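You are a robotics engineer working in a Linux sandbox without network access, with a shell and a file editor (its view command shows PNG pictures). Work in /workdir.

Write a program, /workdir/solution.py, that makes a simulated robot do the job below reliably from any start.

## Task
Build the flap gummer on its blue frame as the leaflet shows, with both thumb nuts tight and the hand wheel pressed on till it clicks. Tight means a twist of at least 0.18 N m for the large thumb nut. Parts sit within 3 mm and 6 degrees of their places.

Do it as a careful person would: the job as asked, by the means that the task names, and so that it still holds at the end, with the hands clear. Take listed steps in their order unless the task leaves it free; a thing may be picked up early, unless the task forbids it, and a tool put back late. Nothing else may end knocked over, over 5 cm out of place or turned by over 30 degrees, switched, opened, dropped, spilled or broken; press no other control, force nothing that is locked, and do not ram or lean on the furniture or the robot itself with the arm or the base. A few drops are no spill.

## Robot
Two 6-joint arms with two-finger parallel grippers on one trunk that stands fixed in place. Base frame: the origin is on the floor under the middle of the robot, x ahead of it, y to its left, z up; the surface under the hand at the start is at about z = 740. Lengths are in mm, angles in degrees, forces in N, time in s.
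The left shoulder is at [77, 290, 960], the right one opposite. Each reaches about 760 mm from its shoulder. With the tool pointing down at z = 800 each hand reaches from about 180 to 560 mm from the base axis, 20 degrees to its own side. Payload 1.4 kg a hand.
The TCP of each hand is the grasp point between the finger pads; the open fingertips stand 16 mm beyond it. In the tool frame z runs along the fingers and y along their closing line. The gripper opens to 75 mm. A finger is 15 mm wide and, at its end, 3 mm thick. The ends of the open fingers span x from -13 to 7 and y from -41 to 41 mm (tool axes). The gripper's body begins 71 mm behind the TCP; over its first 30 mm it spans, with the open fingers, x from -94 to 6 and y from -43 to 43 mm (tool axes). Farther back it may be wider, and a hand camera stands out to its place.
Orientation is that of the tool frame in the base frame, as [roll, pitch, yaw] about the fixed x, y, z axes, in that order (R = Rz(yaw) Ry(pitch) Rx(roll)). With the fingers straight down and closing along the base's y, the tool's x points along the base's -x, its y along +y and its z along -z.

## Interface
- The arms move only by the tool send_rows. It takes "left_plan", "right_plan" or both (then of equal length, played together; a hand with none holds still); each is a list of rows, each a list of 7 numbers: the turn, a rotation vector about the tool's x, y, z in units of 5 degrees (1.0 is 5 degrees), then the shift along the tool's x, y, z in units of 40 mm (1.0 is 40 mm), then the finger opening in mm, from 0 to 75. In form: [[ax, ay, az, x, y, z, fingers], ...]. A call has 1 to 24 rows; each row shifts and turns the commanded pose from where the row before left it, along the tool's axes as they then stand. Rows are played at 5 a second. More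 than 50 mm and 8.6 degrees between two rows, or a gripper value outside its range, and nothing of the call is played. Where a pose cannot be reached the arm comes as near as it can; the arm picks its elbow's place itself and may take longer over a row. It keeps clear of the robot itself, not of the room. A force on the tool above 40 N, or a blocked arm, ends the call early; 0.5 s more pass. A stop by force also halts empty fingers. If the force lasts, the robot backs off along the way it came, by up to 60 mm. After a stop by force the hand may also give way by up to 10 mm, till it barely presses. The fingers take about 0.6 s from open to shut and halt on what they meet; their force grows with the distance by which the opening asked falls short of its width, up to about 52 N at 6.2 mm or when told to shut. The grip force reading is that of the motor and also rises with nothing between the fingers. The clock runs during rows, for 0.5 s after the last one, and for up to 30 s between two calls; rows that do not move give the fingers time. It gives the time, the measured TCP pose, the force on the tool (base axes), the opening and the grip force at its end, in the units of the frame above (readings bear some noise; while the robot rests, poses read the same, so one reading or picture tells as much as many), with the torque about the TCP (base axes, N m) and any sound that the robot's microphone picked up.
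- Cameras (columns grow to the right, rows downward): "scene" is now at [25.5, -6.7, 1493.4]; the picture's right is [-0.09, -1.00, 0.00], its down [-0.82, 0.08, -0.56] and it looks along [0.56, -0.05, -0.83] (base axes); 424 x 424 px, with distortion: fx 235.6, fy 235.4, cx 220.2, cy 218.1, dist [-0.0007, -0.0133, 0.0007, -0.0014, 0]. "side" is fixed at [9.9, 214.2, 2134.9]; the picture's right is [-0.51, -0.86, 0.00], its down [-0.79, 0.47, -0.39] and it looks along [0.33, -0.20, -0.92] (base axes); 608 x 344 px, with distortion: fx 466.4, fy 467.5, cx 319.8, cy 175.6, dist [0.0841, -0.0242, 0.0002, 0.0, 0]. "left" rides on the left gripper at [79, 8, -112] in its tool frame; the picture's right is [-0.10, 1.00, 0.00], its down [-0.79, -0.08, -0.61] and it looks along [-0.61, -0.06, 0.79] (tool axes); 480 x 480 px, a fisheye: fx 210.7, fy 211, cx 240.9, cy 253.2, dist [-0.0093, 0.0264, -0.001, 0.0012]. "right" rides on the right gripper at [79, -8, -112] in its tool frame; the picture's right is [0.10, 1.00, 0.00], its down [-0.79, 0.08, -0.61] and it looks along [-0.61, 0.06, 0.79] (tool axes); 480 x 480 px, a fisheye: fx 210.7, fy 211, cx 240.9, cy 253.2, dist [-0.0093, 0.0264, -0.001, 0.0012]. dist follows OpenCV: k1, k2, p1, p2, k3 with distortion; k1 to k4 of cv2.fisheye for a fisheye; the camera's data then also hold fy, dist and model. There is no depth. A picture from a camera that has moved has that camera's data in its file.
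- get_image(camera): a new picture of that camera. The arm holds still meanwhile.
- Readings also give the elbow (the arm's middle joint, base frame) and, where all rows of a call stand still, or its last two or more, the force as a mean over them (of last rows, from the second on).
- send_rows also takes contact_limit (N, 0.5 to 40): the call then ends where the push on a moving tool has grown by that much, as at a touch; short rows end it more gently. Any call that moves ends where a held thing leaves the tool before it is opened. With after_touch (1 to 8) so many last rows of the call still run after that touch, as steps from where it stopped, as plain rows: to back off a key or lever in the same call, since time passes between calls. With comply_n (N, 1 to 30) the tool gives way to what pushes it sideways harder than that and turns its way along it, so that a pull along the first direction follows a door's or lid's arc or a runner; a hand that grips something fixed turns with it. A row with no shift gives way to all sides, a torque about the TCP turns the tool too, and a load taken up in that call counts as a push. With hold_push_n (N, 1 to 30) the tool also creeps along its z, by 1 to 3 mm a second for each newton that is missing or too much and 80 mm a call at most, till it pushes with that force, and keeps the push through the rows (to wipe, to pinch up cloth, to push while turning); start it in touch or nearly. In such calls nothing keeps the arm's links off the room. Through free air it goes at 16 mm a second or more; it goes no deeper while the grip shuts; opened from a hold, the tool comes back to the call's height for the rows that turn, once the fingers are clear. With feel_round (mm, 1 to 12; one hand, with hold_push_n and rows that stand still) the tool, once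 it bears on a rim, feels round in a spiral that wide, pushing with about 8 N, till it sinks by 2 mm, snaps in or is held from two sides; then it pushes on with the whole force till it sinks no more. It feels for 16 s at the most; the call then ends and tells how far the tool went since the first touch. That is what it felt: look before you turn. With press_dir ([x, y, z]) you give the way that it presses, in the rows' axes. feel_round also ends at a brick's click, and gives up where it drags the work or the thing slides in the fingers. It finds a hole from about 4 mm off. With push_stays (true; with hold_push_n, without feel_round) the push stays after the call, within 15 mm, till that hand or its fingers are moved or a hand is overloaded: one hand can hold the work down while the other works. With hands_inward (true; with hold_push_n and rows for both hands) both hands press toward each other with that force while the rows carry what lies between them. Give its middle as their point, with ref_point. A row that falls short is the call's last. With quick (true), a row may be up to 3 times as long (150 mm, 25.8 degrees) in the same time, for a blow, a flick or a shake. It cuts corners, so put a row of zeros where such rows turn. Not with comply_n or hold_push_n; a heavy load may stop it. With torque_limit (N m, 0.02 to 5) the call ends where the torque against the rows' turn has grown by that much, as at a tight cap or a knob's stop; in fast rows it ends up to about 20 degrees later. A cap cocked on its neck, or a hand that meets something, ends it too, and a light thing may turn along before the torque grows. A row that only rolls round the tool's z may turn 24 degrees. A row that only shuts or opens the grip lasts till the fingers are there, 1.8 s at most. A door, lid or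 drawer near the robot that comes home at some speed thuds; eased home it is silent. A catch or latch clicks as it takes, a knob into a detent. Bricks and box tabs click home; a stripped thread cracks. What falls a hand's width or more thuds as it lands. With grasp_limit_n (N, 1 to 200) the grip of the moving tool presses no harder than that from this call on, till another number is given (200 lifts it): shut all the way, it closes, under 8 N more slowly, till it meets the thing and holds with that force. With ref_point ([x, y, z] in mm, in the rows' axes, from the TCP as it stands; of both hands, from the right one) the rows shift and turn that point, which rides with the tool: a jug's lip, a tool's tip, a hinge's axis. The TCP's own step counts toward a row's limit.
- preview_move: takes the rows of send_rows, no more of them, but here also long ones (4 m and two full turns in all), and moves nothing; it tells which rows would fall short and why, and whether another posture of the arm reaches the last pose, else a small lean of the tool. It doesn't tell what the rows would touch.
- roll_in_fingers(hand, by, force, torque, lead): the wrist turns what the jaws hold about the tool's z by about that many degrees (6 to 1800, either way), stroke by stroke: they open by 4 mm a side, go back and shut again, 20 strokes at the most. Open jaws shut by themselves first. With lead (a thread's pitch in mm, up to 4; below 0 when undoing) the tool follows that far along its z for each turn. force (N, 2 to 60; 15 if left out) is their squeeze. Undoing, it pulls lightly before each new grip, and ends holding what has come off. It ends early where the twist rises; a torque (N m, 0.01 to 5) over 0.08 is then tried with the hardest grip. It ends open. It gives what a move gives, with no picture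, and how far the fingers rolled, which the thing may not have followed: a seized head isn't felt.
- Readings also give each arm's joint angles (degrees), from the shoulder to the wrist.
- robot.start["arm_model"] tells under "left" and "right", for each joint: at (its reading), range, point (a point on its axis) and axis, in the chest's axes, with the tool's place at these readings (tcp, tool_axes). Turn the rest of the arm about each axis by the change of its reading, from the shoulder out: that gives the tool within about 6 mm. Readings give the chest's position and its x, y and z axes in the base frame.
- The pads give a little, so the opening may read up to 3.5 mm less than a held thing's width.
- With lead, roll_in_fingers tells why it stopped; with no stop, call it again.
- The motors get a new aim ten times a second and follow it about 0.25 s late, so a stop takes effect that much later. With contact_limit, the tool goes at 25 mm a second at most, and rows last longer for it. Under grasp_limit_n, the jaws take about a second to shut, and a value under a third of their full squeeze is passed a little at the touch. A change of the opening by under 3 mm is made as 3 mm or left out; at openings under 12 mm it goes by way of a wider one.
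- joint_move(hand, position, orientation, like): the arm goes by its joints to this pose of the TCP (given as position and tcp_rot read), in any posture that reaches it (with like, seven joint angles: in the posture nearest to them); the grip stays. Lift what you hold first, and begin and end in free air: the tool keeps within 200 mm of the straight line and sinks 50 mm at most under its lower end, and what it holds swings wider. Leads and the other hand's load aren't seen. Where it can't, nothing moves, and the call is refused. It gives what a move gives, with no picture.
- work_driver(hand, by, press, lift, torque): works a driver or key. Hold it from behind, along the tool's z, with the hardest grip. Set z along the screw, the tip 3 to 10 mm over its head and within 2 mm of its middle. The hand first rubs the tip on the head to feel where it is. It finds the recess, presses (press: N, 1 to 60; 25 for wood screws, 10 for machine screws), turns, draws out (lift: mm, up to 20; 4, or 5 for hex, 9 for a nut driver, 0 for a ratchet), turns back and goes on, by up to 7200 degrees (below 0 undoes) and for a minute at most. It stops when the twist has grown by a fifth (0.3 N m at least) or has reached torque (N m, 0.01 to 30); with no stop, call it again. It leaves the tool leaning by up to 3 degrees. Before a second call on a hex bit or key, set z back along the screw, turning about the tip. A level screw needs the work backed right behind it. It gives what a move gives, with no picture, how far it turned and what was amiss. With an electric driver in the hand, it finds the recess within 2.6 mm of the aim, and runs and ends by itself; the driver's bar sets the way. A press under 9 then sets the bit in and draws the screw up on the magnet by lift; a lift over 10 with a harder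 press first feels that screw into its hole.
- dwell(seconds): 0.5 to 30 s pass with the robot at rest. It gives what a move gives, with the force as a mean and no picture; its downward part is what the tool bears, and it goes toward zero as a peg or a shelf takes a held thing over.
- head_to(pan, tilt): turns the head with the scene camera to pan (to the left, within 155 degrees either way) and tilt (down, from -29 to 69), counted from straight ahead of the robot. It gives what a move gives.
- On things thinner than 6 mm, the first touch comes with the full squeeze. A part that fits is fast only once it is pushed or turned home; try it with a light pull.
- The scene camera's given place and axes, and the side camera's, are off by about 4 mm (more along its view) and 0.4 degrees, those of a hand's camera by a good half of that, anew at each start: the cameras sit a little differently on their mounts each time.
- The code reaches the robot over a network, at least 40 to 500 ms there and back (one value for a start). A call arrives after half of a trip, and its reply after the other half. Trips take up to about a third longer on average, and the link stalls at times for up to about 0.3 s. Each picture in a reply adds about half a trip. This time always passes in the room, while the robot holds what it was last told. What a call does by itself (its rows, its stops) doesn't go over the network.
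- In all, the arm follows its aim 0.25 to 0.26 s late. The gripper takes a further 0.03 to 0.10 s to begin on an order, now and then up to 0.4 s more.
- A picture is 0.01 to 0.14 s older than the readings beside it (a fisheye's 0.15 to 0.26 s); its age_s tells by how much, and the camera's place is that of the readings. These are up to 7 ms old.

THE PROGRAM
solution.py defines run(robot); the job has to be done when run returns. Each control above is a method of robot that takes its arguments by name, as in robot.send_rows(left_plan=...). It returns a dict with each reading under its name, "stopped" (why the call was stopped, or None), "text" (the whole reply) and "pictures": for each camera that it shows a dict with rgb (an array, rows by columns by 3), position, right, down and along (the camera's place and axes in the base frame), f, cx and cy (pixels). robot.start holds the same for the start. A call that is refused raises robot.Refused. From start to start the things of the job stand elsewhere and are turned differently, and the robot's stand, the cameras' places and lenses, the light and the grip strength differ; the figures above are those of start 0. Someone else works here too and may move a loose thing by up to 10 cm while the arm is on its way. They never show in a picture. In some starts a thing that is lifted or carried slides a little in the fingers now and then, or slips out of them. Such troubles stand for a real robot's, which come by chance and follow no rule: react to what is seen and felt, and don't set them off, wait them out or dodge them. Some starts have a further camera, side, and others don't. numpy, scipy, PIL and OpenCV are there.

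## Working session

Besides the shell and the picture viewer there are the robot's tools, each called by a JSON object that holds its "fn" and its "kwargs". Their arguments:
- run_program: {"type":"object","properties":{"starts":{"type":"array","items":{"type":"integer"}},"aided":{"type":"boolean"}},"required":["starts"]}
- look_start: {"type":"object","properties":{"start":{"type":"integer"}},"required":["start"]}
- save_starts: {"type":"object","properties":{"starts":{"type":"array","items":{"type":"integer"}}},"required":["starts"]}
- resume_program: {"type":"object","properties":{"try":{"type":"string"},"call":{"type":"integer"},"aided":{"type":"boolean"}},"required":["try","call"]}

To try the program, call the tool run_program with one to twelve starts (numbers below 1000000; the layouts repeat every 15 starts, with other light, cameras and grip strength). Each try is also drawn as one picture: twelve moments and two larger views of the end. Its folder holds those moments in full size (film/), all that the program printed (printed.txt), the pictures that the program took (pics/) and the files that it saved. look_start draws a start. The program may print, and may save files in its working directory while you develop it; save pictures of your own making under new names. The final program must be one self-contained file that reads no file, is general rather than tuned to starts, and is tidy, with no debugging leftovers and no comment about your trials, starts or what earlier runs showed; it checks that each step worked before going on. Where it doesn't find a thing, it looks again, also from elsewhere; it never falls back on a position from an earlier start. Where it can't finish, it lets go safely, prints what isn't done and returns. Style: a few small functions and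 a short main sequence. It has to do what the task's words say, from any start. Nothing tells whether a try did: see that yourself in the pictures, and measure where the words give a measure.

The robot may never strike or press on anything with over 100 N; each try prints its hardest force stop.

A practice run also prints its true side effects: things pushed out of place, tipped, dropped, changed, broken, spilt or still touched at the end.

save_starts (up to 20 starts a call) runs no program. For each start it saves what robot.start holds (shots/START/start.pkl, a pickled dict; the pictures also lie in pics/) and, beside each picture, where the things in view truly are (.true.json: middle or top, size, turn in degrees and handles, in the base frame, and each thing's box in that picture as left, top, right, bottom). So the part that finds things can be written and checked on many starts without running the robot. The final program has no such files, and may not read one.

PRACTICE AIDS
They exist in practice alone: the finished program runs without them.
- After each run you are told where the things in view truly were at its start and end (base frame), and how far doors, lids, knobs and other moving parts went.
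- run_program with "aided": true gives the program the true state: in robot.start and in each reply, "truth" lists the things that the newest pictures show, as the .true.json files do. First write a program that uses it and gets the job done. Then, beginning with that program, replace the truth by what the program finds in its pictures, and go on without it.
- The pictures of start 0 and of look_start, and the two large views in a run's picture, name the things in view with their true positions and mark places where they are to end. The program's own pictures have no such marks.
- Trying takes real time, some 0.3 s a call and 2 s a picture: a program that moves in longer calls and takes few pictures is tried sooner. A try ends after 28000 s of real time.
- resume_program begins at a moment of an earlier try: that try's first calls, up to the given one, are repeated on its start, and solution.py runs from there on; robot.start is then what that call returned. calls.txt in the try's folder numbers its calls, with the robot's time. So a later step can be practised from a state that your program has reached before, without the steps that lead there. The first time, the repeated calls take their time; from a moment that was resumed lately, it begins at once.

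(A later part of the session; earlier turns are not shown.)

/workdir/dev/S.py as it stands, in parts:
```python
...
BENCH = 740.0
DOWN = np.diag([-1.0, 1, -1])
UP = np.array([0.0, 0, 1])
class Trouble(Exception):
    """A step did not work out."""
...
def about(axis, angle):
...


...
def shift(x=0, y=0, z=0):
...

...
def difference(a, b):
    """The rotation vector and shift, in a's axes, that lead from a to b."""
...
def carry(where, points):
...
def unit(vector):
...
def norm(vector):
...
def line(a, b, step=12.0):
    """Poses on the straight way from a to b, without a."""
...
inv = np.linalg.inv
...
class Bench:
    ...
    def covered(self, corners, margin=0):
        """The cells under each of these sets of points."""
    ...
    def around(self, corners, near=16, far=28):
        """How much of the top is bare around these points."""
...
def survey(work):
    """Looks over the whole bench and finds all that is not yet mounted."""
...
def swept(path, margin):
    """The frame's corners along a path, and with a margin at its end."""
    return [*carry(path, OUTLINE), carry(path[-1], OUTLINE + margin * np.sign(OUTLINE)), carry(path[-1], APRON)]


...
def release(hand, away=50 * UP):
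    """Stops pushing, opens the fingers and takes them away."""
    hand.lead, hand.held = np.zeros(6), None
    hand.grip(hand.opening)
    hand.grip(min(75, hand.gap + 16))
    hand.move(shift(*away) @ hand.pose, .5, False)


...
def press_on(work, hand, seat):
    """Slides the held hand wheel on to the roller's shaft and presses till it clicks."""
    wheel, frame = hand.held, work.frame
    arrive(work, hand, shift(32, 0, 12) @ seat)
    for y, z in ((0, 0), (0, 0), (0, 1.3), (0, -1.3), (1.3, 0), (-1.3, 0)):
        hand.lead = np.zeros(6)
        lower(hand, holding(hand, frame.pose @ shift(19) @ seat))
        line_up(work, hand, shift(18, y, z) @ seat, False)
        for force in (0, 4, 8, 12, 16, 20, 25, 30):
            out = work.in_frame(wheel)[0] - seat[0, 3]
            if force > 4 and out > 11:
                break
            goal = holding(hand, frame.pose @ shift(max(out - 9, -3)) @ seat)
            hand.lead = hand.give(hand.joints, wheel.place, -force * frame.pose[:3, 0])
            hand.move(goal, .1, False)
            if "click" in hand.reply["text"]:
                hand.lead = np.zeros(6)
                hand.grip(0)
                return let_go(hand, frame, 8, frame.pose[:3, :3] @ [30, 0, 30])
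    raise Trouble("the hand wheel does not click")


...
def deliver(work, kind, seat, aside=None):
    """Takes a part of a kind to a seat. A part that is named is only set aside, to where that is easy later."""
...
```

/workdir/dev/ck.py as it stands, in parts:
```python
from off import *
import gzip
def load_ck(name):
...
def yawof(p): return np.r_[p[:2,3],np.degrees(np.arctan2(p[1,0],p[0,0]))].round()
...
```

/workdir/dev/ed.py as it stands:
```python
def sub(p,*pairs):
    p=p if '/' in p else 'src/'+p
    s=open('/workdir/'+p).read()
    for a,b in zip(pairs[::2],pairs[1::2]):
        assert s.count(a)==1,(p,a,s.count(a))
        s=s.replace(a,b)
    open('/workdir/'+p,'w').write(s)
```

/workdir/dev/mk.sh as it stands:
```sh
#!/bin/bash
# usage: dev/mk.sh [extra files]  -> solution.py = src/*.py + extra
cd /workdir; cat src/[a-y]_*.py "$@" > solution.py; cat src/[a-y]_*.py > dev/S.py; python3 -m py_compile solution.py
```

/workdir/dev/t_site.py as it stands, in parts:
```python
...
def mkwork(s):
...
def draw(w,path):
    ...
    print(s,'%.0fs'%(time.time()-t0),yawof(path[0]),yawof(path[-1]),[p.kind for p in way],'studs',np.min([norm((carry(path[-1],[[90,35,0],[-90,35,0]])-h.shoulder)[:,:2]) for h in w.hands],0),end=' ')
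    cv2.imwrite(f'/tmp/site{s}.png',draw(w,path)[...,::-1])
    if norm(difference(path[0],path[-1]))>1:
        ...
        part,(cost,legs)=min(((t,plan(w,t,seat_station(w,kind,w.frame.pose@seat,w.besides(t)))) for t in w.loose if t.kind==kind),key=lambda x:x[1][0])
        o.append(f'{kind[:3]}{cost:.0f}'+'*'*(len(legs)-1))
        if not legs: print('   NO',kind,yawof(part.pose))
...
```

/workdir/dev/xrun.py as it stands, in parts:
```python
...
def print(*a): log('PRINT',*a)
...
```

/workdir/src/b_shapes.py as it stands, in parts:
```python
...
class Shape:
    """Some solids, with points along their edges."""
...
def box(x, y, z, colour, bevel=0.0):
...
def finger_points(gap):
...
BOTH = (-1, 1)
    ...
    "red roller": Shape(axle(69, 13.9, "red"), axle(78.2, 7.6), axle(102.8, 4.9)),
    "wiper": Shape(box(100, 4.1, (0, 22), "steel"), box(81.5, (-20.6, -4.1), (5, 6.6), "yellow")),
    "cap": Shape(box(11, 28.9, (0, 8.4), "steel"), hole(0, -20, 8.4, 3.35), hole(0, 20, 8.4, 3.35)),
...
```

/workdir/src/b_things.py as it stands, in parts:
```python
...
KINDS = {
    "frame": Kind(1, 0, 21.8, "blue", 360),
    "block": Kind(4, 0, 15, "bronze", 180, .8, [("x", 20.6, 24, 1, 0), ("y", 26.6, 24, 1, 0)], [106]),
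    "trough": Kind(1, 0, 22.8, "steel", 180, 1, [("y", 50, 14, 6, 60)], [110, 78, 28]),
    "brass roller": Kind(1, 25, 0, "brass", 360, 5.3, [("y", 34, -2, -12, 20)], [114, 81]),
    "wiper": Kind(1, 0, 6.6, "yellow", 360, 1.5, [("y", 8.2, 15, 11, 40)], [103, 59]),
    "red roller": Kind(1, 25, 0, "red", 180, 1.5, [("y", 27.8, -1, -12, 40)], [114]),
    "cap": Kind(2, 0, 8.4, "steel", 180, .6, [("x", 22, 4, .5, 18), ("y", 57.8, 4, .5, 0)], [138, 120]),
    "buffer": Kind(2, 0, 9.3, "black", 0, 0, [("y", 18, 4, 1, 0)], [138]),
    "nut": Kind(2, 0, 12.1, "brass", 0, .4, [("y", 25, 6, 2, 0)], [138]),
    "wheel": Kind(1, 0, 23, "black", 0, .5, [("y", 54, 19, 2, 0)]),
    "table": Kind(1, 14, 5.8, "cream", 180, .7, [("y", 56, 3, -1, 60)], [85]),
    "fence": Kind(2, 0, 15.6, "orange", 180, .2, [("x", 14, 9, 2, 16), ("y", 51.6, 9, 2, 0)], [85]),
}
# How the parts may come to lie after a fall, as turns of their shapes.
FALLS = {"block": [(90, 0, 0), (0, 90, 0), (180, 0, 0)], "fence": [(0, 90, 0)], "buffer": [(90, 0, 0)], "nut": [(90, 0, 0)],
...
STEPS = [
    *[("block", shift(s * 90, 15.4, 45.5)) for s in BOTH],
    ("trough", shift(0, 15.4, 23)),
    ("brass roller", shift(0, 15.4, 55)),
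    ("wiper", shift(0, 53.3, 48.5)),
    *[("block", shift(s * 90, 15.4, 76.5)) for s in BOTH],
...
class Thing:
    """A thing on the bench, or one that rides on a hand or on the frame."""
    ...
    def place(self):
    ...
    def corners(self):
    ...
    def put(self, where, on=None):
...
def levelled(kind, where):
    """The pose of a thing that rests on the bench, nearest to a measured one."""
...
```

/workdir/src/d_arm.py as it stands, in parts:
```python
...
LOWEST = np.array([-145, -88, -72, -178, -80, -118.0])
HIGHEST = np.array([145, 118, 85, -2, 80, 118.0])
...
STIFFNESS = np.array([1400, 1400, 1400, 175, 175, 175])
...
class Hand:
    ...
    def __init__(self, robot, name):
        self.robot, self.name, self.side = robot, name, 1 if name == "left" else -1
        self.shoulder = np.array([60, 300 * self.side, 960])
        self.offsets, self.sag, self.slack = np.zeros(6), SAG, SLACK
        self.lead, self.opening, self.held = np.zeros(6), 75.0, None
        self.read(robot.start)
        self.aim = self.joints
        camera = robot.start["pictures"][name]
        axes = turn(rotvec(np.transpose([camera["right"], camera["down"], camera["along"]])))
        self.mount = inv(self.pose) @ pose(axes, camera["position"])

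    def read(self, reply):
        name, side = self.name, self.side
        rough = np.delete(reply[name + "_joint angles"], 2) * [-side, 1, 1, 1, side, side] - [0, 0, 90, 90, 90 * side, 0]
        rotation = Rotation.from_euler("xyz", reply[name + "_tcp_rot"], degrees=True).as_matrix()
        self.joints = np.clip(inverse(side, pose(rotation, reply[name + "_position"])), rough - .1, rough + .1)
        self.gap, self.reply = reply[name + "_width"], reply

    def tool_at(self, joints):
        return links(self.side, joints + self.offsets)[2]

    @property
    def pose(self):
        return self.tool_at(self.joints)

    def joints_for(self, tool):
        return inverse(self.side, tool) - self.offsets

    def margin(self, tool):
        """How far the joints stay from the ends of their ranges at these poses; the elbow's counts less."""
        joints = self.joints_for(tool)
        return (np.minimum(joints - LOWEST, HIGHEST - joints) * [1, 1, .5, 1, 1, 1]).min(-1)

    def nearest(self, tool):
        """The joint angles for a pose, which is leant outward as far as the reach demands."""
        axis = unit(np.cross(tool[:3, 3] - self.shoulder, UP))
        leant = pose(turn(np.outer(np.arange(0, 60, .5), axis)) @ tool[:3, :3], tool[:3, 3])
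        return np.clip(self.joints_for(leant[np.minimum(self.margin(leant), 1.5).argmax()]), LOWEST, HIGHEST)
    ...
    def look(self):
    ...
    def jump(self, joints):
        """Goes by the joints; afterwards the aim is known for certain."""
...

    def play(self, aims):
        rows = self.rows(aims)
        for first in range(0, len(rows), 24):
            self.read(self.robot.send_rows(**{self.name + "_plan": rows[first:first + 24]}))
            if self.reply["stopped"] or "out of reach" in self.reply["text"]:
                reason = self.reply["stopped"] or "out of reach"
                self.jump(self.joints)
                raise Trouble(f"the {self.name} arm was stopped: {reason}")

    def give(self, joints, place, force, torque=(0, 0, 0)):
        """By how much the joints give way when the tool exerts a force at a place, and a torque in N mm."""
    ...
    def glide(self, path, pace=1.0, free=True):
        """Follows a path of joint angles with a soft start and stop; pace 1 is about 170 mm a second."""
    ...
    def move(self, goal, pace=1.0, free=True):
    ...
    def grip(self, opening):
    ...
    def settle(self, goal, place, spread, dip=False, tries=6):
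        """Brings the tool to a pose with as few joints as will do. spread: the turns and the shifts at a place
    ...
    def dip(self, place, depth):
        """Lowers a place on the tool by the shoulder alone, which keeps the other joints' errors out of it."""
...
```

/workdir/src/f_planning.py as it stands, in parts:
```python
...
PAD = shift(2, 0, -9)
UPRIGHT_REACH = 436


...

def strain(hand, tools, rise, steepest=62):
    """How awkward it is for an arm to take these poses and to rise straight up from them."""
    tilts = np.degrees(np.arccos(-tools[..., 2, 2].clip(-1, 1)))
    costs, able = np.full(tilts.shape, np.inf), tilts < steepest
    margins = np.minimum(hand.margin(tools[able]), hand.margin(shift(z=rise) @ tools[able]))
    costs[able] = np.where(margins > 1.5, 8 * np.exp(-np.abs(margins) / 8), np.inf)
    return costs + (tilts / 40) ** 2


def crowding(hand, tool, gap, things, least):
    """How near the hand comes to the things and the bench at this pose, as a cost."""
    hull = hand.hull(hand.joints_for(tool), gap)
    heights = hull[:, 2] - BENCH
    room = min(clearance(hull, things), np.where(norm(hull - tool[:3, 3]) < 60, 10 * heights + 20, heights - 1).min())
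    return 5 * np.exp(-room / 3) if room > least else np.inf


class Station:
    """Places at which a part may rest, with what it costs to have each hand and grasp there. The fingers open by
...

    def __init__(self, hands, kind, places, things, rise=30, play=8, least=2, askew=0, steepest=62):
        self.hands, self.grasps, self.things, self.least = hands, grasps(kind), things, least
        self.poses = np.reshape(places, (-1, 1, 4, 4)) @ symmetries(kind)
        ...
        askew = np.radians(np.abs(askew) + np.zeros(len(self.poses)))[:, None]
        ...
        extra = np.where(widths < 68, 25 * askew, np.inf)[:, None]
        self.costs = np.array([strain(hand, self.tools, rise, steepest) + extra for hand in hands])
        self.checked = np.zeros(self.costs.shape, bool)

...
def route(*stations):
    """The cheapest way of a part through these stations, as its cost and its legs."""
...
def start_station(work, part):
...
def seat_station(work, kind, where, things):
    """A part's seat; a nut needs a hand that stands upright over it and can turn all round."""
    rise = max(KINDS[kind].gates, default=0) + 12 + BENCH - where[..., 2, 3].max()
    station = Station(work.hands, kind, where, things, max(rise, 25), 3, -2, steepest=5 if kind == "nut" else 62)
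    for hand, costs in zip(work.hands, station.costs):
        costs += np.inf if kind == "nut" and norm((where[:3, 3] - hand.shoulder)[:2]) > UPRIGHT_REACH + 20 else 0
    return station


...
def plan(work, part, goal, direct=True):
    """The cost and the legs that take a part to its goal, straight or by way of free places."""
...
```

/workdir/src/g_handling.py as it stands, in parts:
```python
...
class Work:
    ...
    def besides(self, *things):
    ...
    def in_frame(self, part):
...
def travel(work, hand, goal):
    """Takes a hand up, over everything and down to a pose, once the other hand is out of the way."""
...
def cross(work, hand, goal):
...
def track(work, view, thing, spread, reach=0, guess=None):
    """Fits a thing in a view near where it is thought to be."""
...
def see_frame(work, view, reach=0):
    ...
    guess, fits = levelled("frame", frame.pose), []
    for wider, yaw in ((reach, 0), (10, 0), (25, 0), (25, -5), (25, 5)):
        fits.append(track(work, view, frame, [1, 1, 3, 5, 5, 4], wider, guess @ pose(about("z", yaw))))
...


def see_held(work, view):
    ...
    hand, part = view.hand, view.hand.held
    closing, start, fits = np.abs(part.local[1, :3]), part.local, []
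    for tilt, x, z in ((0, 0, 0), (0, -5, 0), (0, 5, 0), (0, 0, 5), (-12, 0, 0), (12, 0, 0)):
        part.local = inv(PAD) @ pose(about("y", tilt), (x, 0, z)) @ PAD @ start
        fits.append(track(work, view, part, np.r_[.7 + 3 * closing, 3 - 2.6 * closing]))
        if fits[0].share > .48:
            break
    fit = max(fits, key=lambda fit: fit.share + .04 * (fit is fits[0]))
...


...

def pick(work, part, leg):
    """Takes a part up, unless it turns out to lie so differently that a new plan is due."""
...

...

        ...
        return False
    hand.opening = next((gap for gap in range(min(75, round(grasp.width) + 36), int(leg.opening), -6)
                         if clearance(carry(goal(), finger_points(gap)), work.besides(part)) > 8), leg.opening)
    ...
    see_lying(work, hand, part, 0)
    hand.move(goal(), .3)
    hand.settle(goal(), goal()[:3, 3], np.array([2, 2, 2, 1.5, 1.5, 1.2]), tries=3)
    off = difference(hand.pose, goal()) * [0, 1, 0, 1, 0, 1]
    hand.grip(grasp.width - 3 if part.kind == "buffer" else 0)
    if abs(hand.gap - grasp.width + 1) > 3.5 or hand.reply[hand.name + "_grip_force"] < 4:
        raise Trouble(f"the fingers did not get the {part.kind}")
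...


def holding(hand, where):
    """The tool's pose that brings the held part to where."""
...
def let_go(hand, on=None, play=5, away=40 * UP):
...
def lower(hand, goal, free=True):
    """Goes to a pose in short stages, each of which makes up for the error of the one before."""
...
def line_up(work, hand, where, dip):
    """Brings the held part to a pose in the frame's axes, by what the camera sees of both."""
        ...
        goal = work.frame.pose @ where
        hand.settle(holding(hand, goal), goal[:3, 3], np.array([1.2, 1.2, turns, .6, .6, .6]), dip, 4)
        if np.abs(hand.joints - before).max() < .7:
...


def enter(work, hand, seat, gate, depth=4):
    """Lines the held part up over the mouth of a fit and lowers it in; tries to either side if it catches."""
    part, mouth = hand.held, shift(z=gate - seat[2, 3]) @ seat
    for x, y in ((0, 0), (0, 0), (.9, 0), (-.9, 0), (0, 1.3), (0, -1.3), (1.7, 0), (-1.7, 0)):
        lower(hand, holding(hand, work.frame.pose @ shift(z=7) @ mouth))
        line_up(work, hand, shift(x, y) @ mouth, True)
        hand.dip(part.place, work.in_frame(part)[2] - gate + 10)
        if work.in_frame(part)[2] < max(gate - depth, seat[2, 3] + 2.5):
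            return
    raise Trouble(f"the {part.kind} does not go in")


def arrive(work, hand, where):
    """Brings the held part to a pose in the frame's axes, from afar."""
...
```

```bash
cd /workdir; sed -n 135,291p src/e_finding.py; cat dev/off.py
```

```text
def sightings(tops, bench, kinds, others=()):
    """Things of these kinds in the top views, each as its support, its kind and its fits."""
    found = []
    for kind in kinds:
        count, groups = KINDS[kind].count, []
        rest = sorted((item for top in tops for item in top.candidates(kind, count + 1, bench)), key=lambda item: -item[1])
        while rest:
            same = norm(np.array([(guess - rest[0][0])[:2, 3] for guess, _ in rest])) < 15 + SHAPES[kind].radius * .4
            group, rest = (list(itertools.compress(rest, which)) for which in (same, ~same))
            groups.append((sum(score for _, score in group[:3]), group[0][0]))
        groups = [(score, guess) for score, guess in groups if "roller" in kind or bench.around(Thing(kind, guess).corners, far=40) > .3]
        for score, guess in sorted(groups, key=lambda item: -item[0])[:count + 3]:
            share, fits = confirm(tops, kind, guess, others)
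            found.append((share * score ** .5, kind, fits))
    return found


class Bench:
    """A map of the bench: what lies behind its front edge, and where its top shows bare."""
    STEP, SIZE = 4, 500

    def __init__(self, tops, frame):
        self.places = np.float32((np.mgrid[:self.SIZE, :self.SIZE][::-1].transpose(1, 2, 0) - self.SIZE / 2) * self.STEP)
        seen, plain = self.votes(tops)
        hull = ConvexHull(self.places[self.joined(plain > .55 * seen, frame)])
        lengths = norm(np.diff(hull.points[hull.simplices], axis=1))[:, 0]
        front = hull.equations[(lengths * hull.equations[:, 2].clip(-1, 1)).argmax()]
        self.top = self.places @ front[:2] + front[2] < 0
        self.bare, self.strange = self.top & (plain > .3 * seen), self.top

    def joined(self, chart, frame):
        """The part of a chart that hangs together with the frame's place."""
        labels = cv2.connectedComponents(cv2.erode(np.uint8(chart), np.ones((3, 3))) | self.covered([frame.corners], 50))[1]
        return labels == self.at(labels, frame.place)

    def votes(self, tops, things=()):
        """For each cell, in how many views it shows beside these things, and in how many it looks plain."""
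        seen = plain = 0
        for top in tops:
            rays = [thing.corners - top.eye for thing in things]
            free = 1 - self.covered([top.eye + ray * (BENCH - top.eye[2]) / np.minimum(ray[:, 2:], -40) for ray in rays], 8)
            seen, plain = seen + free * top.at(top.seen, self.places), plain + free * top.at(top.plain, self.places)
        return seen, plain

    def spots(self, tops, things):
        """The places of small things in these views which the known things do not explain."""
        seen, plain = self.votes(tops, things)
        strange = cv2.morphologyEx(np.uint8(self.top & (plain < .45 * seen)), cv2.MORPH_OPEN, np.ones((4, 4)))
        _, _, sizes, middles = cv2.connectedComponentsWithStats(strange)
        places = [np.r_[(middle - self.SIZE / 2) * self.STEP, BENCH] for size, middle in zip(sizes, middles) if size[4] < 1200]
        return [place for place in places if self.around(place[None], 44, 68) > .3]

    def cells(self, places):
        return np.int32(places[..., :2] / self.STEP + self.SIZE / 2 + .5).clip(0, self.SIZE - 1)

    def at(self, chart, places):
        return chart[tuple(np.moveaxis(self.cells(places), -1, 0)[::-1])]

    def covered(self, corners, margin=0):
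        """The cells under each of these sets of points."""
        chart = np.zeros((self.SIZE, self.SIZE), np.uint8)
        for points in corners:
            cv2.fillConvexPoly(chart, cv2.convexHull(self.cells(points)), 1)
        return cv2.dilate(chart, cv2.getStructuringElement(cv2.MORPH_ELLIPSE, (margin // self.STEP * 2 + 1,) * 2))

    def around(self, corners, near=16, far=28):
        """How much of the top is bare around these points."""
        return self.bare[self.covered([corners], far) > self.covered([corners], near)].mean()

    def account_for(self, tops, things):
        """What the known things cover or hide counts as bare."""
        seen, plain = self.votes(tops, things)
        bare = (plain > .3 * seen) | self.covered([thing.corners for thing in things], 16) | (seen == 0) & (norm(self.places) < 750)
        self.bare = self.top & self.joined(cv2.morphologyEx(bare, cv2.MORPH_CLOSE, np.ones((4, 4))), things[0])
        self.strange = cv2.dilate(cv2.erode(np.uint8(self.top > self.bare), np.ones((8, 8))), np.ones((20, 20)))

    def room(self, corners, edge=True):
        """For each cell, how far it is from strange things, from these sets of points and from the bench's edge."""
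        free = self.bare if edge else self.bare | cv2.dilate(np.uint8(~self.top), np.ones((7, 7)))
        return cv2.distanceTransform(np.uint8(free > self.covered(corners)), cv2.DIST_L2, 5) * self.STEP


def align_camera(hand, views):
    """Corrects the camera's place on the gripper by how the fingers show in its pictures."""
    fingers = Shape(*finger(-1, hand.gap, colour="black")[:2], *finger(1, hand.gap, colour="black")[:2])
    fits = [refine(view, fingers, hand.tool_at(view.joints), [.2, .2, .2, 3, 3, 3], None, (4, 3, 2, 1, .8)) for view in views]
    best = sorted(fits, key=lambda fit: -fit.share)[:5]
    hand.mount = shift(*-np.median([(hand.mount @ fit.in_camera)[:3, 3] for fit in best], 0)) @ hand.mount


def calibrate(hands, seen):
    """Finds the joints' zero errors, and the things' poses, with which all the fits of each thing agree."""
    things = [thing for thing, _ in seen]
    index, fits = zip(*[(i, fit) for i, (_, fits) in enumerate(seen) for fit in fits])
    views = list({id(fit.view): fit.view for fit in fits}.values())
    start, in_camera = np.array([thing.pose for thing in things]), np.array([fit.in_camera for fit in fits])
    for where, i, fit in zip(in_camera, index, fits):
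        where[:] = inv(fit.view.pose) @ alike(things[i].kind, fit.pose, start[i])
    floor = np.diag(np.square([.4, .4, .4, 1.5, 1.5, 1.5]))
    weights = np.array([np.linalg.cholesky(inv(inv(fit.certainty / 4 + 1e-4 * np.eye(6)) + floor)).T for fit in fits])
    weights[[KINDS[things[i].kind].period == 0 for i in index], :, 2] = 0

    def errors(values):
        for hand, offsets in zip(hands, values[:12].reshape(2, 6)):
            hand.offsets = offsets
        moves = values[12:].reshape(-1, 3)
        poses = pose(about("z", moves[:, 2]) @ start[:, :3, :3], start[:, :3, 3] + moves * [1, 1, 0])
        for thing, where in zip(things, poses):
            thing.put(where)
        cameras = {id(view): view.pose for view in views}
        off = difference(np.array([cameras[id(fit.view)] for fit in fits]) @ in_camera, poses[list(index)])
        return np.r_[np.einsum("ijk,ik->ij", weights, off).ravel(), values[:12] / np.tile([.7, 1, 1, 2, 2, 2], 2), values[12:] / 50]

    values = np.r_[hands[0].offsets, hands[1].offsets, np.zeros(3 * len(things))]
    errors(least_squares(errors, values, loss="soft_l1", x_scale="jac", max_nfev=15).x)


def overlap(a, b):
    """Whether the middle of one thing lies within the outline of the other, or nearly."""
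    return any((np.abs(carry(inv(p.pose) @ q.pose, q.shape.middle)[0] - p.shape.middle)
                < p.shape.high - p.shape.middle + 12).all() for p, q in ((a, b), (b, a)))


def newcomer(things, kind, fits):
    """The thing that these fits show, if one of its kind is missing and its place is not taken."""
    if fits and missing(things, kind):
        new = Thing(kind, levelled(kind, fits[0].pose))
        return None if any(overlap(new, thing) for thing in things if thing.kind in KINDS) else new


def add_things(things, found, least):
    """Adds the likeliest of the sightings; gives the new things with their fits."""
    added = []
    for support, kind, fits in sorted(found, key=lambda item: -item[0]):
        if support > least and (new := newcomer(things, kind, fits)):
            things.append(new)
            added.append((new, fits))
    return added


def missing(things, kind):
    return sum(thing.kind == kind for thing in things) < KINDS[kind].count


def add_furniture(tops, things):
    """Adds the rest under the feed table, and the rack, on which the brass roller lies beside the red one."""
    kinds, added = {thing.kind: thing.pose for thing in things if not thing.on}, []
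    if "table" in kinds and "rest" not in kinds:
        things.append(Thing("rest", kinds["table"] @ shift(z=-KINDS["table"].rest)))
    if "red roller" in kinds and missing(things, "brass roller"):
        racks = [Thing("rack", kinds["red roller"] @ shift(0, s * 40, -KINDS["red roller"].rest)) for s in BOTH]
        tried = [confirm(tops, "brass roller", kinds["red roller"] @ shift(0, s * 80), [*things, rack])
                 for s, rack in zip(BOTH, racks)]
        (share, fits), rack = max(zip(tried, racks), key=lambda item: item[0][0])
        added = add_things(things, [(share, "brass roller", fits)], .15)
        things += [rack] if added and "rack" not in kinds else []
    return added
from S import *
import pickle,time,glob
from tools import save,grid
np.set_printoptions(precision=2,suppress=True,linewidth=200)
NM={'gummer frame':'frame','bearing block':'block','brass gumming roller':'brass roller','red pressure roller':'red roller','paste trough':'trough','wiper bar':'wiper','feed table':'table','guide fence':'fence','cap plate':'cap','rubber buffer':'buffer','large thumb nut':'nut','hand wheel':'wheel'}
def fake(name,mount):
    h=Hand.__new__(Hand);h.name=name;h.side=1 if name=='left' else -1;h.offsets=np.zeros(6);h.mount=mount;return h
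def load(s):
    log,_,tr=pickle.load(open(f'/workdir/runs/007_start{s}/log.pkl','rb'));H={};V=[];th={}
    for e in log:
        h=H.setdefault(e['hand'],fake(e['hand'],e['mount']));h.joints,h.gap=e['q'],e['gap'];V.append(View(e['pic'],h));V[-1].raw=e['pic']['rgb']
        for t in e['truth']: th[(t['name'],round(t['centre'][0]/9),round(t['centre'][1]/9))]=t
    return H,V,[(NM.get(t['name'],t['name']),np.array(t['centre']),t['yaw']) for t in th.values()]
def overlay(view,items,zoom=1,crop=False,size=500):
    im=(255*np.clip(view.rgb*view.white/255,0,1)**.7).astype(np.uint8);E=[]
    for shape,where,others in items:
        try: e=Edges(view,shape,where,others,1500)
        except Trouble: continue
        e.search(3);E.append((e.pixels,e.match(np.zeros(len(e.pixels)),1)[1]))
    lo=np.zeros(2,int)
    if crop and E:
        uv=np.vstack([e[0] for e in E]);lo=np.maximum(uv.min(0)-15,0).astype(int);hi=np.minimum(uv.max(0)+15,479).astype(int);im=im[lo[1]:hi[1],lo[0]:hi[0]];zoom=size/max(hi-lo)
    im=cv2.resize(im,None,fx=zoom,fy=zoom,interpolation=cv2.INTER_CUBIC)
    for uv,w in E:
        for p,k in zip((uv-lo+.5)*zoom-.5,w): cv2.circle(im,(int(p[0]*8),int(p[1]*8)),5,(0,255,0) if k>.2 else (255,0,255),-1,cv2.LINE_AA,3)
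    return im[::-1,::-1]
```

```bash
cd /workdir; cp -r src src_019; cat > /tmp/e1.py <<'E'
from ed import sub
sub('b_shapes.py','Shape(box(100, 4.1, (0, 22), "steel"), box(81.5, (-20.6, -4.1), (5, 6.6), "yellow"))','Shape(box(100, 4.05, (0, 22), "steel"), box(81.5, (-20.25, -4.05), (5, 6.6), "yellow"))')
sub('b_things.py','[("y", 8.2, 15, 11, 40)]','[("y", 8.2, 15, 13, 40)]',
 '[("x", 22, 4, .5, 18), ("y", 57.8, 4, .5, 0)], [138, 120])','[("x", 22, 4, 0, 18), ("y", 57.8, 4, 0, 0)], [139, 121])',
 '[("y", 18, 4, 1, 0)], [138])','[("y", 18, 4, 0, 0)], [139])',
 '[("y", 25, 6, 2, 0)], [138])','[("y", 25, 6, 0, 0)], [139])',
 '[("x", 14, 9, 2, 16), ("y", 51.6, 9, 2, 0)]','[("x", 14, 6, 0, 16), ("y", 51.6, 6, 0, 0)]',
 '# How the parts may come','# Parts so small that a picture does not tell how far away they are.\nSMALL = ("cap", "buffer", "nut", "fence")\n# How the parts may come')
sub('d_arm.py','self.lead, self.opening, self.held = np.zeros(6), 75.0, None','self.lead, self.opening, self.held, self.heard = np.zeros(6), 75.0, None, ""',
 '''        self.gap, self.reply = reply[name + "_width"], reply
''','''        self.gap, self.reply = reply[name + "_width"], reply
        self.heard += "".join(row for row in reply["text"].splitlines() if "heard" in row)
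''',
 '''    def joints_for(self, tool):''','''    @property
    def eye(self):
        return (self.pose @ self.mount)[:3, 3]

    @property
    def gripping(self):
        return self.gap > 2 and self.reply[self.name + "_grip_force"] > 4

    def joints_for(self, tool):''',
 '''    def play(self, aims):
''','''    def play(self, aims, again=True):
''',
 '''                self.jump(self.joints)
                raise''','''                self.jump(self.joints)
                if again and "left the tool" in reason and self.gripping:
                    return self.play(aims[norm(np.array(aims) - self.aim).argmin():], False)
                raise''')
sub('f_planning.py','UPRIGHT_REACH = 436\n','',
 '''    margins = np.minimum(hand.margin(tools[able]), hand.margin(shift(z=rise) @ tools[able]))
    costs[able] = np.where(margins > 1.5, 8 * np.exp(-np.abs(margins) / 8), np.inf)
    return costs + (tilts / 40) ** 2
''','''    margins = np.minimum(hand.margin(tools[able]), hand.margin(shift(z=rise) @ tools[able]))
    stretch = np.maximum(-46 - hand.joints_for(tools[able])[..., 2], 0)
    costs[able] = np.where(margins > 1.5, 8 * np.exp(-np.abs(margins) / 8) + stretch / 2, np.inf)
    return costs + (tilts / 40) ** 2


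def yielding(hand, tool, force):
    """How far the command has to lead the tool for it to exert a force, as a cost; too long a lead stops the arm."""
    joints = hand.joints_for(tool)
    led = joints + hand.give(joints, tool[:3, 3], force)
    lead = norm((hand.tool_at(led) - tool)[:3, 3])
    return lead / 15 if lead < 120 and (led > LOWEST).all() and (led < HIGHEST).all() else np.inf
''',
 ', askew=0, steepest=62):',', askew=0):','strain(hand, self.tools, rise, steepest)','strain(hand, self.tools, rise)',
 'def strain(hand, tools, rise, steepest=62):','def strain(hand, tools, rise):','tilts < steepest','tilts < 62',
 '''    """A part's seat; a nut needs a hand that stands upright over it and can turn all round."""
    rise = max(KINDS[kind].gates, default=0) + 12 + BENCH - where[..., 2, 3].max()
    station = Station(work.hands, kind, where, things, max(rise, 25), 3, -2, steepest=5 if kind == "nut" else 62)
    for hand, costs in zip(work.hands, station.costs):
        costs += np.inf if kind == "nut" and norm((where[:3, 3] - hand.shoulder)[:2]) > UPRIGHT_REACH + 20 else 0
    return station
''','''    """A part's seat. Small parts are best seen from above, a nut needs room to turn and the hand wheel a firm push."""
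    rise = max(KINDS[kind].gates, default=0) + 12 + BENCH - where[2, 3]
    station = Station(work.hands, kind, where, things, max(rise, 25), 3, -2)
    if kind == "nut":
        arcs = np.cumprod([np.roll(station.costs < 9, i, 2) for i in range(14)], 0).sum(0) + .01
        station.costs += 20 / arcs + 200 / arcs.max((2, 3), keepdims=True) - 220 / 14
    if kind in SMALL:
        sight = station.tools[..., :3, :3] @ (inv(PAD) - work.hands[0].mount)[:3, 3]
        station.costs += 8 * np.clip(norm(sight[..., :2]) / np.abs(sight[..., 2]) - .7, 0, 3)
    for at in np.argwhere(np.isfinite(station.costs)) if kind == "wheel" else ():
        station.costs[tuple(at)] += yielding(work.hands[at[0]], station.tools[tuple(at[1:])], -28 * where[:3, 2])
    return station
''')
sub('g_handling.py','''((reach, 0), (10, 0), (25, 0), (25, -5), (25, 5)):''','''((reach, 0), (10, 0), (25, 0), *[(25 + yaw, s * yaw) for yaw in (5, 11, 17) for s in BOTH]):''',
 '''    closing, start, fits = np.abs(part.local[1, :3]), part.local, []
    for tilt, x, z in ((0, 0, 0), (0, -5, 0), (0, 5, 0), (0, 0, 5), (-12, 0, 0), (12, 0, 0)):
        part.local = inv(PAD) @ pose(about("y", tilt), (x, 0, z)) @ PAD @ start
        fits.append(track(work, view, part, np.r_[.7 + 3 * closing, 3 - 2.6 * closing]))
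''','''    closing, start, fits = np.abs(part.local[1, :3]), part.local, []
    free = np.array([1, 1, .04 if part.kind in SMALL else 1])
    for tilt, along, down in ((0, 0, 0), (0, -5, 0), (0, 5, 0), (0, 0, 5), (-12, 0, 0), (12, 0, 0)):
        part.local = inv(PAD) @ pose(about("y", tilt)) @ PAD @ start @ shift(*free * (along * np.cross(closing, UP) - down * UP))
        fits.append(track(work, view, part, np.r_[.7 + 3 * closing, free * (3 - 2.6 * closing)]))
''',
 '''def pick(work, part, leg):''','''def along_sight(part, eye, rise):
    """Shifts a part along the line of sight, where a picture tells least, till it lies that much higher."""
    ray = part.place - eye
    part.put(shift(*ray * rise / ray[2]) @ part.pose, part.on)


def close_in(hand, part, goal):
    """Brings the open fingers around a part. Where they reach down to the bench, its level corrects the part's place."""
    def height(tool):
        return carry(tool, finger_points(round(hand.opening)))[:, 2].min() - part.corners[:, 2].min()

    eye, touch = hand.eye, height(goal()) < 1.5
    for _ in range(2):
        hand.move(shift(z=6 * touch) @ goal(), .3)
        hand.settle(goal(), goal()[:3, 3], np.array([2, 2, 2, 1.5, 1.5, 1.2]), touch, 3)
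        if touch:
            hand.dip(hand.pose[:3, 3], height(hand.pose) + 8)
            along_sight(part, eye, height(hand.pose))
        if not touch or norm((hand.pose - goal())[:3, 3]) < 3.5:
            return


def pick(work, part, leg):''',
 'range(min(75, round(grasp.width) + 36), int(leg.opening), -6)','range(int(min(75, grasp.width + 36, grasp.width * 3.6)), int(leg.opening), -6)',
 '''    hand.move(goal(), .3)
    hand.settle(goal(), goal()[:3, 3], np.array([2, 2, 2, 1.5, 1.5, 1.2]), tries=3)
''','''    close_in(hand, part, goal)
''',
 'or hand.reply[hand.name + "_grip_force"] < 4:','or not hand.gripping:',
 '''def enter(work, hand, seat, gate, depth=4):''','''def enter(work, hand, seat, gate, depth=5):''',
 '''    for x, y in ((0, 0), (0, 0), (.9, 0), (-.9, 0), (0, 1.3), (0, -1.3), (1.7, 0), (-1.7, 0)):
        lower(hand, holding(hand, work.frame.pose @ shift(z=7) @ mouth))
        line_up(work, hand, shift(x, y) @ mouth, True)
        hand.dip(part.place, work.in_frame(part)[2] - gate + 10)
        if work.in_frame(part)[2] < max(gate - depth, seat[2, 3] + 2.5):
            return
''','''    for ahead, aside in ((0, 0), (0, 0), (1.5, 0), (-1.5, 0), (0, 1.2), (0, -1.2), (3, 0), (-3, 0)):
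        lower(hand, holding(hand, work.frame.pose @ shift(z=7) @ mouth))
        sight = unit((part.place - hand.eye) @ work.frame.pose[:3, :3] * [1, 1, 0])
        line_up(work, hand, shift(*ahead * sight + aside * np.cross(UP, sight)) @ mouth, True)
        hand.dip(part.place, work.in_frame(part)[2] - gate + 12)
        high = work.in_frame(part)[2] - gate
        if high < max(-depth, seat[2, 3] + 2.5 - gate):
            return
        if part.kind in SMALL and abs(high) < 3.5:
            along_sight(part, hand.eye, -high)
''',
 'np.array([1.2, 1.2, turns, .6, .6, .6]), dip, 4)','np.array([1.2, 1.2, turns, .6, .6, .6]), dip)')
E
./py /tmp/e1.py
cat > src/i_frame.py <<'E'


# ---------------------------------------------------------------- bringing the frame within reach

OUTLINE = np.array([(x, y, 0) for x in range(-105, 106, 15) for y in range(-70, 71, 14) if abs(x) == 105 or abs(y) == 70])
# The room that the hand wheel needs, and the friction of the frame on the bench: its force and its lever.
APRON = np.mgrid[105:171:13, -25:56:16, 0:1].reshape(3, -1).T
DRAG, LEVER = 19.0, 107.0
# The frame is towed in straight strokes by one of its pins, which is free to turn between the fingers.
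PULLS = [(shift(s * x, y, z), heading) for s in BOTH for x, y, z in ((66, -51.1, 77), (90, 35.4, 123))
         for heading in range(0, 360, 20)]
Tow = collections.namedtuple("Tow", "cost effort path strokes")


def trailing(pin, heading):
    """The frame's poses, in the axes of the first, while a pin is drawn along a straight line."""
    path, step = [np.eye(4)], about("z", heading) @ [20, 0, 0]
    for _ in range(6):
        at = (path[-1] @ pin)[:3, 3]
        lever = (at - path[-1][:3, 3]) * [1, 1, 0]
        swing = about("z", np.degrees(np.cross(lever, step)[2] / (LEVER ** 2 + lever @ lever)))
        path.append(pose(swing, at + step) @ shift(*-at) @ path[-1])
    return path


def swept(path, margin):
    """The frame's corners along a path, and with a margin at its end."""
    return [*carry(np.array(path), OUTLINE), carry(path[-1], OUTLINE + margin * np.sign(OUTLINE)), carry(path[-1], APRON)]


def in_the_way(work, path):
    chart = work.bench.covered(swept(path, 14), 12)
    return [part for part in work.loose if part.kind not in ("brass roller", "red roller", "table")
            and work.bench.at(chart, part.corners).any()]


def from_shoulders(work, places):
    return (places[..., None, :] - [hand.shoulder for hand in work.hands]) * [1, 1, 0]


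def awkwardness(work, sites, room):
    """A rough cost of building at these sites: seats far from the shoulders or near the trunk, the hand wheel's end
    turned away, the rollers' hand too far off, and too little room around."""
    kinds, seats = zip(*STEPS)
    places = carry(sites, np.array(seats)[:, :3, 3])
    rays = from_shoulders(work, places)
    reach, wheel = norm(rays), kinds.index("wheel")
    away = np.einsum("...ij,...j->...i", unit(rays[..., wheel, :, :]), sites[..., :3, 0])
    side = norm(from_shoulders(work, next(part.place for part in work.loose if part.kind == "brass roller"))).argmin()
    return (np.maximum(reach.min(-1) - 455, 0) @ [.2 if kind == "nut" else .015 for kind in kinds]
            + np.maximum(290 - places[..., 0].min(-1), 0) / 4
            + (40 * np.maximum(away + .1, 0) + np.maximum(reach[..., wheel, :] - 500, 0) / 6).min(-1)
            + np.maximum(reach[..., kinds.index("brass roller"), side] - 540, 0) / 5
            + 20 * np.exp(-work.bench.at(room, carry(sites, OUTLINE)).min(-1) / 10))


def hindrance(work, site):
    """What the seats cost beyond the least with the frame here. The rollers cannot be set down on their way."""
    things, costs = [Thing("frame", site), *[thing for thing in work.things if thing.kind in ("rack", "rest")]], []
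    for kind, seat in STEPS:
        goal = seat_station(work, kind, site @ seat, things)
        sources = [start_station(work, part) for part in work.loose if part.kind == kind and "roller" in kind]
        costs.append(route(*sources or [goal], goal)[0] - (22 if kind == "wheel" else 16))
    return np.clip(costs, 0, 200).sum() / 2


def distinct(tows):
    """The cheapest of the tows that end at about the same site, the cheapest first."""
    cells = {}
    for tow in sorted(tows, key=lambda tow: tow.cost):
        cells.setdefault(tuple((tow.path[-1][:2, [0, 3]] // [.25, 50]).ravel()), tow)
    return list(cells.values())


def tows(work):
    """Ways to tow the frame, from none to several strokes."""
    bench, start = work.bench, levelled("frame", work.frame.pose)
    fixed = [thing.corners for thing in work.things if thing.kind in ("rack", "rest", "table")]
    room, lane, litter = bench.room(fixed), bench.room(fixed, False), bench.covered([part.corners for part in work.loose], 12)
    least = min(15, bench.at(lane, carry(start, OUTLINE)).min())
    pins, paths = np.array([[pin] for pin, _ in PULLS]), np.array([trailing(*pull) for pull in PULLS])
    found = beam = [Tow(awkwardness(work, start, room), 0, [start], [])]
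    for _ in range(7):
        longer = []
        for tow in beam:
            ways = tow.path[-1] @ paths
            outlines, grips = carry(ways, OUTLINE), (ways @ pins)[..., :3, 3]
            able = (bench.at(lane, outlines).min(-1) >= least) & (norm(from_shoulders(work, grips)).min(-1) < 640) & (grips[..., 0] > 260)
            efforts = tow.effort + 2.5 + np.cumsum(np.where(able, .15 + .3 * bench.at(litter, outlines).any(-1), np.inf), 1)
            costs = efforts + awkwardness(work, ways, room)
            longer += [Tow(costs[i, n], efforts[i, n], [*tow.path, *ways[i, 1:n + 1]], [*tow.strokes, (pins[i, 0], ways[i, :n + 1])])
                       for i, n in np.argwhere(costs < tow.cost + 15) if n in (2, 4, 6)]
        beam = distinct(longer)[:80]
        found = found + beam
    return found[0], distinct(found[1:])


def tow_hold(work, pin, path):
    """The best hand for a stroke, and its tool's pose at the start; or None."""
    places, choices = (path @ pin)[:, :3, 3], []
    for hand, yaw, tilt in itertools.product(work.hands, range(0, 360, 15), range(-40, 51, 10)):
        tools = pose(about("z", yaw) @ about("y", -tilt) @ DOWN, places) @ PAD
        if np.isfinite(cost := strain(hand, tools, 30).max()):
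            choices.append((cost + yielding(hand, tools[-1], DRAG * unit(places[-1] - places[0])), hand, tools))
    for cost, hand, tools in sorted(choices, key=lambda choice: choice[0]):
        if np.isfinite(cost) and all(np.isfinite(crowding(hand, tool, 26, [Thing("frame", where), *work.besides(work.frame)], 2))
                                     for tool, where in zip(tools[::2], path[::2])):
            return hand, tools[0]


def choose_tow(work):
    """The tow after which the frame is best put together."""
    stay, others = tows(work)
    best = stay.cost + hindrance(work, stay.path[0]), stay
    for tow in others[:40]:
        cost = tow.cost + 1.5 * len(in_the_way(work, tow.path))
        if cost < best[0] and (cost := cost + hindrance(work, tow.path[-1])) < best[0] and tow_hold(work, *tow.strokes[0]):
            best = cost, tow
    return best[1]


def take_pin(work, hand, hold):
    """Shuts the fingers on a pin; hold is the tool's pose in the frame's axes."""
    hand.opening = 26
    travel(work, hand, shift(z=60) @ work.frame.pose @ hold)
    see_frame(work, hand.look(), 15)
    hand.move(shift(z=30) @ work.frame.pose @ hold, .5)
    see_frame(work, hand.look())
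    goal = work.frame.pose @ hold
    lower(hand, goal)
    hand.settle(goal, goal[:3, 3], np.array([3, 3, 3, 1.2, 1.2, 1.5]), tries=3)
    hand.grip(0)


def drag(work, hand, pin, path):
    """Tows the frame by the gripped pin, leading the soft joints by what the friction takes."""
    start, learned = hand.pose, np.zeros(6)
    for before, after in zip(path, path[1:]):
        if not hand.gripping:
            raise Trouble("the pin is not between the fingers")
        step = np.r_[(after - before)[:3, 3], LEVER * np.radians(difference(before, after)[2])]
        goal = shift(*((after - path[0]) @ pin)[:3, 3]) @ start
        joints = hand.nearest(goal)
        hand.lead = learned + hand.give(joints, goal[:3, 3], DRAG * unit(step)[:3])
        hand.glide([joints], .3, False)
        learned = np.clip(learned + .4 * (joints - hand.joints), -8, 8)
        work.frame.put(shift(*(hand.pose - goal)[:2, 3]) @ after)


def release(hand, away=50 * UP):
    """Stops pushing, opens the fingers and takes them away."""
    hand.lead, hand.held = np.zeros(6), None
    hand.grip(hand.opening)
    hand.grip(min(75, hand.gap + 20))
    hand.move(shift(*away) @ hand.pose, .5, False)


def pull(work, pin, path):
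    """Tows the frame by one stroke and looks where it has got to."""
    hand, tool = tow_hold(work, pin, path) or (None, None)
    if hand:
        with contextlib.suppress(Trouble):
            take_pin(work, hand, inv(path[0]) @ tool)
            drag(work, hand, pin, levelled("frame", work.frame.pose) @ inv(path[0]) @ path)
        release(hand, 70 * UP)
        see_frame(work, hand.look(), 20)


def bring_frame(work):
    """Clears a way and tows the frame to where the hands can work on it."""
    for _ in range(12):
        tow = choose_tow(work)
        work.reserved = swept(tow.path, 25)
        if not tow.strokes:
            break
        for part in sorted(in_the_way(work, tow.path), key=lambda part: norm(part.place)):
            with contextlib.suppress(Trouble):
                deliver(work, part.kind, tow.path[-1] @ dict(STEPS)[part.kind], part)
        try:
            pull(work, *tow.strokes[0])
        except Trouble:
            survey(work)
    work.reserved = swept([work.frame.pose], 25)
E
cat > src/j_fasten.py <<'E'


# ---------------------------------------------------------------- thumb nuts and hand wheel

def sweep(hand, axis, tool):
    """The tool's poses in a clockwise turn about the z axis of a pose, as far as the arm follows."""
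    tools = axis @ pose(about("z", -np.arange(0, 240, 5))) @ inv(axis) @ tool
    return tools[:max(2, np.argmin([*strain(hand, tools, 5) < 9, False]))]


def longest_sweep(hand, axis):
    """The longest turn with the fingers around a nut; a slight tilt keeps the wrist over the stud."""
    sweeps = [(sweep(hand, axis, axis @ pose(about("z", yaw) @ about("y", -tilt) @ DOWN, 6 * UP) @ PAD), tilt)
              for yaw in range(0, 360, 5) for tilt in (0, 6, 12, 20, 30)]
    return max(sweeps, key=lambda item: len(item[0]) - abs(item[1] - 12) / 4)[0]


def twist(hand, tools):
    """Turns what the fingers hold, pressing lightly. Gives the torque at the end, by how far the joints fell short."""
    path = hand.joints_for(tools)
    hand.lead = hand.give(hand.joints, tools[0, :3, 3], -4 * UP)
    hand.glide(path[1:], 1.25, False)
    hand.lead = np.zeros(6)
    return STIFFNESS * (path[-1] - hand.joints) @ (path[-1] - path[-2]) / 5


def see_nut(work, view, nut, seat):
    """How far a nut on its stud still stands over its seat."""
    see_frame(work, view)
    fits = []
    for height in (work.in_frame(nut)[2] - seat[2, 3] - .5, 1, 5, 9):
        nut.put(work.frame.pose @ shift(z=height) @ seat, work.frame)
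        fits.append(track(work, view, nut, [.5, .5, .5, .4, .4, 2]))
        if fits[0].share > .4:
            break
    fit = max(fits, key=lambda fit: fit.share)
    if fit.share < .2:
        raise Trouble("the nut is not on its stud")
    nut.put(fit.pose, work.frame)
    return work.in_frame(nut)[2] - seat[2, 3]


def screw_on(work, hand, seat):
    """Sets the held nut on its stud and turns it, stroke by stroke, till it is tight."""
    nut, frame = hand.held, work.frame
    arrive(work, hand, shift(z=169 - seat[2, 3]) @ seat)
    enter(work, hand, seat, 139, 2)
    twist(hand, sweep(hand, pose(place=nut.place), hand.pose))
    let_go(hand, frame, 9, 30 * UP)
    stroke = inv(frame.pose) @ longest_sweep(hand, frame.pose @ seat)
    travel(work, hand, shift(z=35) @ frame.pose @ stroke[0])
    see_frame(work, hand.look(), 10)
    lower(hand, frame.pose @ stroke[0])
    for _ in range(1200 // len(stroke)):
        height = see_nut(work, hand.look(), nut, seat)
        tools = frame.pose @ stroke
        hand.settle(tools[0], nut.place, np.array([2, 2, 4, 1.2, 1.2, 2]), tries=2)
        hand.grip(22)
        torque = twist(hand, tools)
        hand.grip(43)
        if torque > 300 and height < 3:
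            return release(hand)
        hand.glide(hand.joints_for(tools[::-1]), 1.25)
        hand.jump(hand.aim)
    raise Trouble("the nut does not get tight")


def push_home(hand, way):
    """Pushes what the fingers hold along a direction, harder and harder, till it snaps in."""
    start, hand.heard = hand.pose, ""
    for force in range(4, 33, 4):
        hand.lead = hand.give(hand.joints, hand.held.place, force * way)
        hand.move(shift(*way * ((hand.pose - start)[:3, 3] @ way + 2)) @ start, .1, False)
        if "snap" in hand.heard or "click" in hand.heard:
            return True
    return False


def press_on(work, hand, seat):
    """Slides the held hand wheel on to the roller's shaft and presses till it clicks."""
    wheel, frame = hand.held, work.frame
    arrive(work, hand, shift(32, 0, 12) @ seat)
    for y, z in ((0, 0), (0, 0), (0, 1.3), (0, -1.3), (1.3, 0), (-1.3, 0)):
        lower(hand, holding(hand, frame.pose @ shift(19) @ seat))
        for out in (17, 14, 12, 10, 8, 6):
            line_up(work, hand, shift(out, y, z) @ seat, False)
            if work.in_frame(wheel)[0] < seat[0, 3] + 9:
                break
        else:
            continue
        clicked = push_home(hand, -frame.pose[:3, 0])
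        hand.lead = np.zeros(6)
        hand.grip(0)
        if clicked:
            return let_go(hand, frame, 8, frame.pose[:3, :3] @ [30, 0, 30])
    raise Trouble("the hand wheel does not click")
E
dev/mk.sh
cat > dev/t_tow.py <<'E'
from ck import *
import sys,S
from t_site import mkwork,draw
np.set_printoptions(precision=0)
def get(s): return mkwork(int(s)) if '_' not in s else load_ck(s)
rng=np.random.default_rng(1)
for s in sys.argv[1:]:
    w=get(s);w.reserved=[];start=w.frame.pose;full=[start];n=0
    for it in range(12):
        t0=time.process_time();tow=choose_tow(w);dt=time.process_time()-t0
        way=in_the_way(w,tow.path)
        if it==0 or not tow.strokes or os.environ.get('V'): print(s,'%.0fs'%dt,yawof(tow.path[0]),'>',yawof(tow.path[-1]),'n',len(tow.strokes),'cost %.0f eff %.0f hind %.0f'%(tow.cost,tow.effort,hindrance(w,tow.path[-1])),[p.kind[:3] for p in way],'it',it,'aside',n,flush=True)
        w.reserved=swept(tow.path,25)
        if not tow.strokes: break
        for p in way:
            cost,legs=plan(w,p,seat_station(w,p.kind,tow.path[-1]@dict(STEPS)[p.kind],[]),False);n+=1
            if not legs or cost>45: print('   aside',p.kind,'%.0f'%cost,*map(showleg,legs))
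            if legs: p.put(legs[0].target)
        pin,path=tow.strokes[0];at=(path[-1]@pin)[:3,3];yaw=difference(path[0],path[-1])[2]
        w.frame.put(shift(*at[:2]+rng.normal(0,4,2))@pose(about('z',yaw*rng.normal(0,.2)+rng.normal(0,2)))@shift(*-at[:2])@path[-1]);full+=list(path)
    cv2.imwrite(f'/tmp/site{s}.png',draw(w,[start])[...,::-1])
    o=[]
    for kind,seat in STEPS:
        part,(cost,legs)=min(((t,plan(w,t,seat_station(w,kind,w.frame.pose@seat,w.besides(t)))) for t in w.loose if t.kind==kind),key=lambda x:x[1][0])
        o.append(f'{kind[:3]}{cost:.0f}'+'*'*(len(legs)-1))
        part.put(w.frame.pose@seat,w.frame)
    print('  ',*o,flush=True)
E
sed -i 's/^from off import \*/from off import *\nimport os/' dev/ck.py; ls data/*.pkl | tr '\n' ' '; ls data/ck | grep -E "^(21|23|25)_"; time V=1 ./py dev/t_tow.py 15
```

```text
data/bench15.pkl data/bench16.pkl data/bench17.pkl data/bench19.pkl data/bench20.pkl data/bench22.pkl data/bench24.pkl data/bench26.pkl data/bench27.pkl data/bench29.pkl data/frame3.pkl data/long1.pkl data/patched15.pkl data/patched16.pkl data/patched17.pkl data/patched19.pkl data/patched20.pkl data/patched24.pkl data/patched29.pkl data/pinned15.pkl data/pinned17.pkl data/pinned19.pkl data/scene1.pkl data/truecal15.pkl data/truecal16.pkl data/truecal17.pkl data/truecal19.pkl data/truecal20.pkl data/truecal22.pkl data/truecal24.pkl data/truecal26.pkl data/truecal27.pkl data/truecal29.pkl data/world15.pkl data/world16.pkl data/world17.pkl data/world19.pkl data/world20.pkl data/world22.pkl data/world24.pkl data/world26.pkl data/world27.pkl data/world29.pkl 21_189.9.pkl
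21_238.1.pkl
21_289.9.pkl
21_328.9.pkl
21_384.9.pkl
21_582.0.pkl
23_124.0.pkl
23_220.3.pkl
23_270.5.pkl
23_339.9.pkl
23_396.4.pkl
25_201.6.pkl
25_297.8.pkl
25_405.8.pkl
25_467.9.pkl  File "solution.py", line 1701
    return tools[:max(2, np.argmin([*strain(hand, tools, 5) < 9, False]))]
                                                            ^
SyntaxError: invalid syntax
Traceback (most recent call last):
  File "/workdir/dev/t_tow.py", line 1, in <module>
    from ck import *
  File "/workdir/dev/ck.py", line 1, in <module>
    from off import *
  File "/workdir/dev/off.py", line 1, in <module>
    from S import *
  File "/workdir/dev/S.py", line 1701
    return tools[:max(2, np.argmin([*strain(hand, tools, 5) < 9, False]))]
                                                            ^
SyntaxError: invalid syntax

real	0m0.088s
user	0m0.078s
sys	0m0.005s
```

```bash
cd /workdir; sed -i 's/\[\*strain(hand, tools, 5) < 9, False\]/np.r_[strain(hand, tools, 5) < 9, False]/' src/j_fasten.py; dev/mk.sh; time V=1 ./py dev/t_tow.py 15
```

```text
15 7s [575.  45. -84.] > [ 458.  167. -100.] n 2 cost 24 eff 10 hind 2 ['wip', 'blo', 'tro'] it 0 aside 0
15 4s [ 511.  108. -112.] > [460. 156. -99.] n 1 cost 18 eff 3 hind 3 [] it 1 aside 3
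15 3s [463. 158. -99.] > [463. 158. -99.] n 0 cost 16 eff 0 hind 3 [] it 2 aside 3
   blo9 blo11 tro10 bra15 wip10 blo19* blo27 red14 cap30* cap30 buf25* buf29* nut28* nut30* whe19 tab46** fen20 fen24
real	0m22.358s
user	0m21.504s
sys	0m0.436s
```

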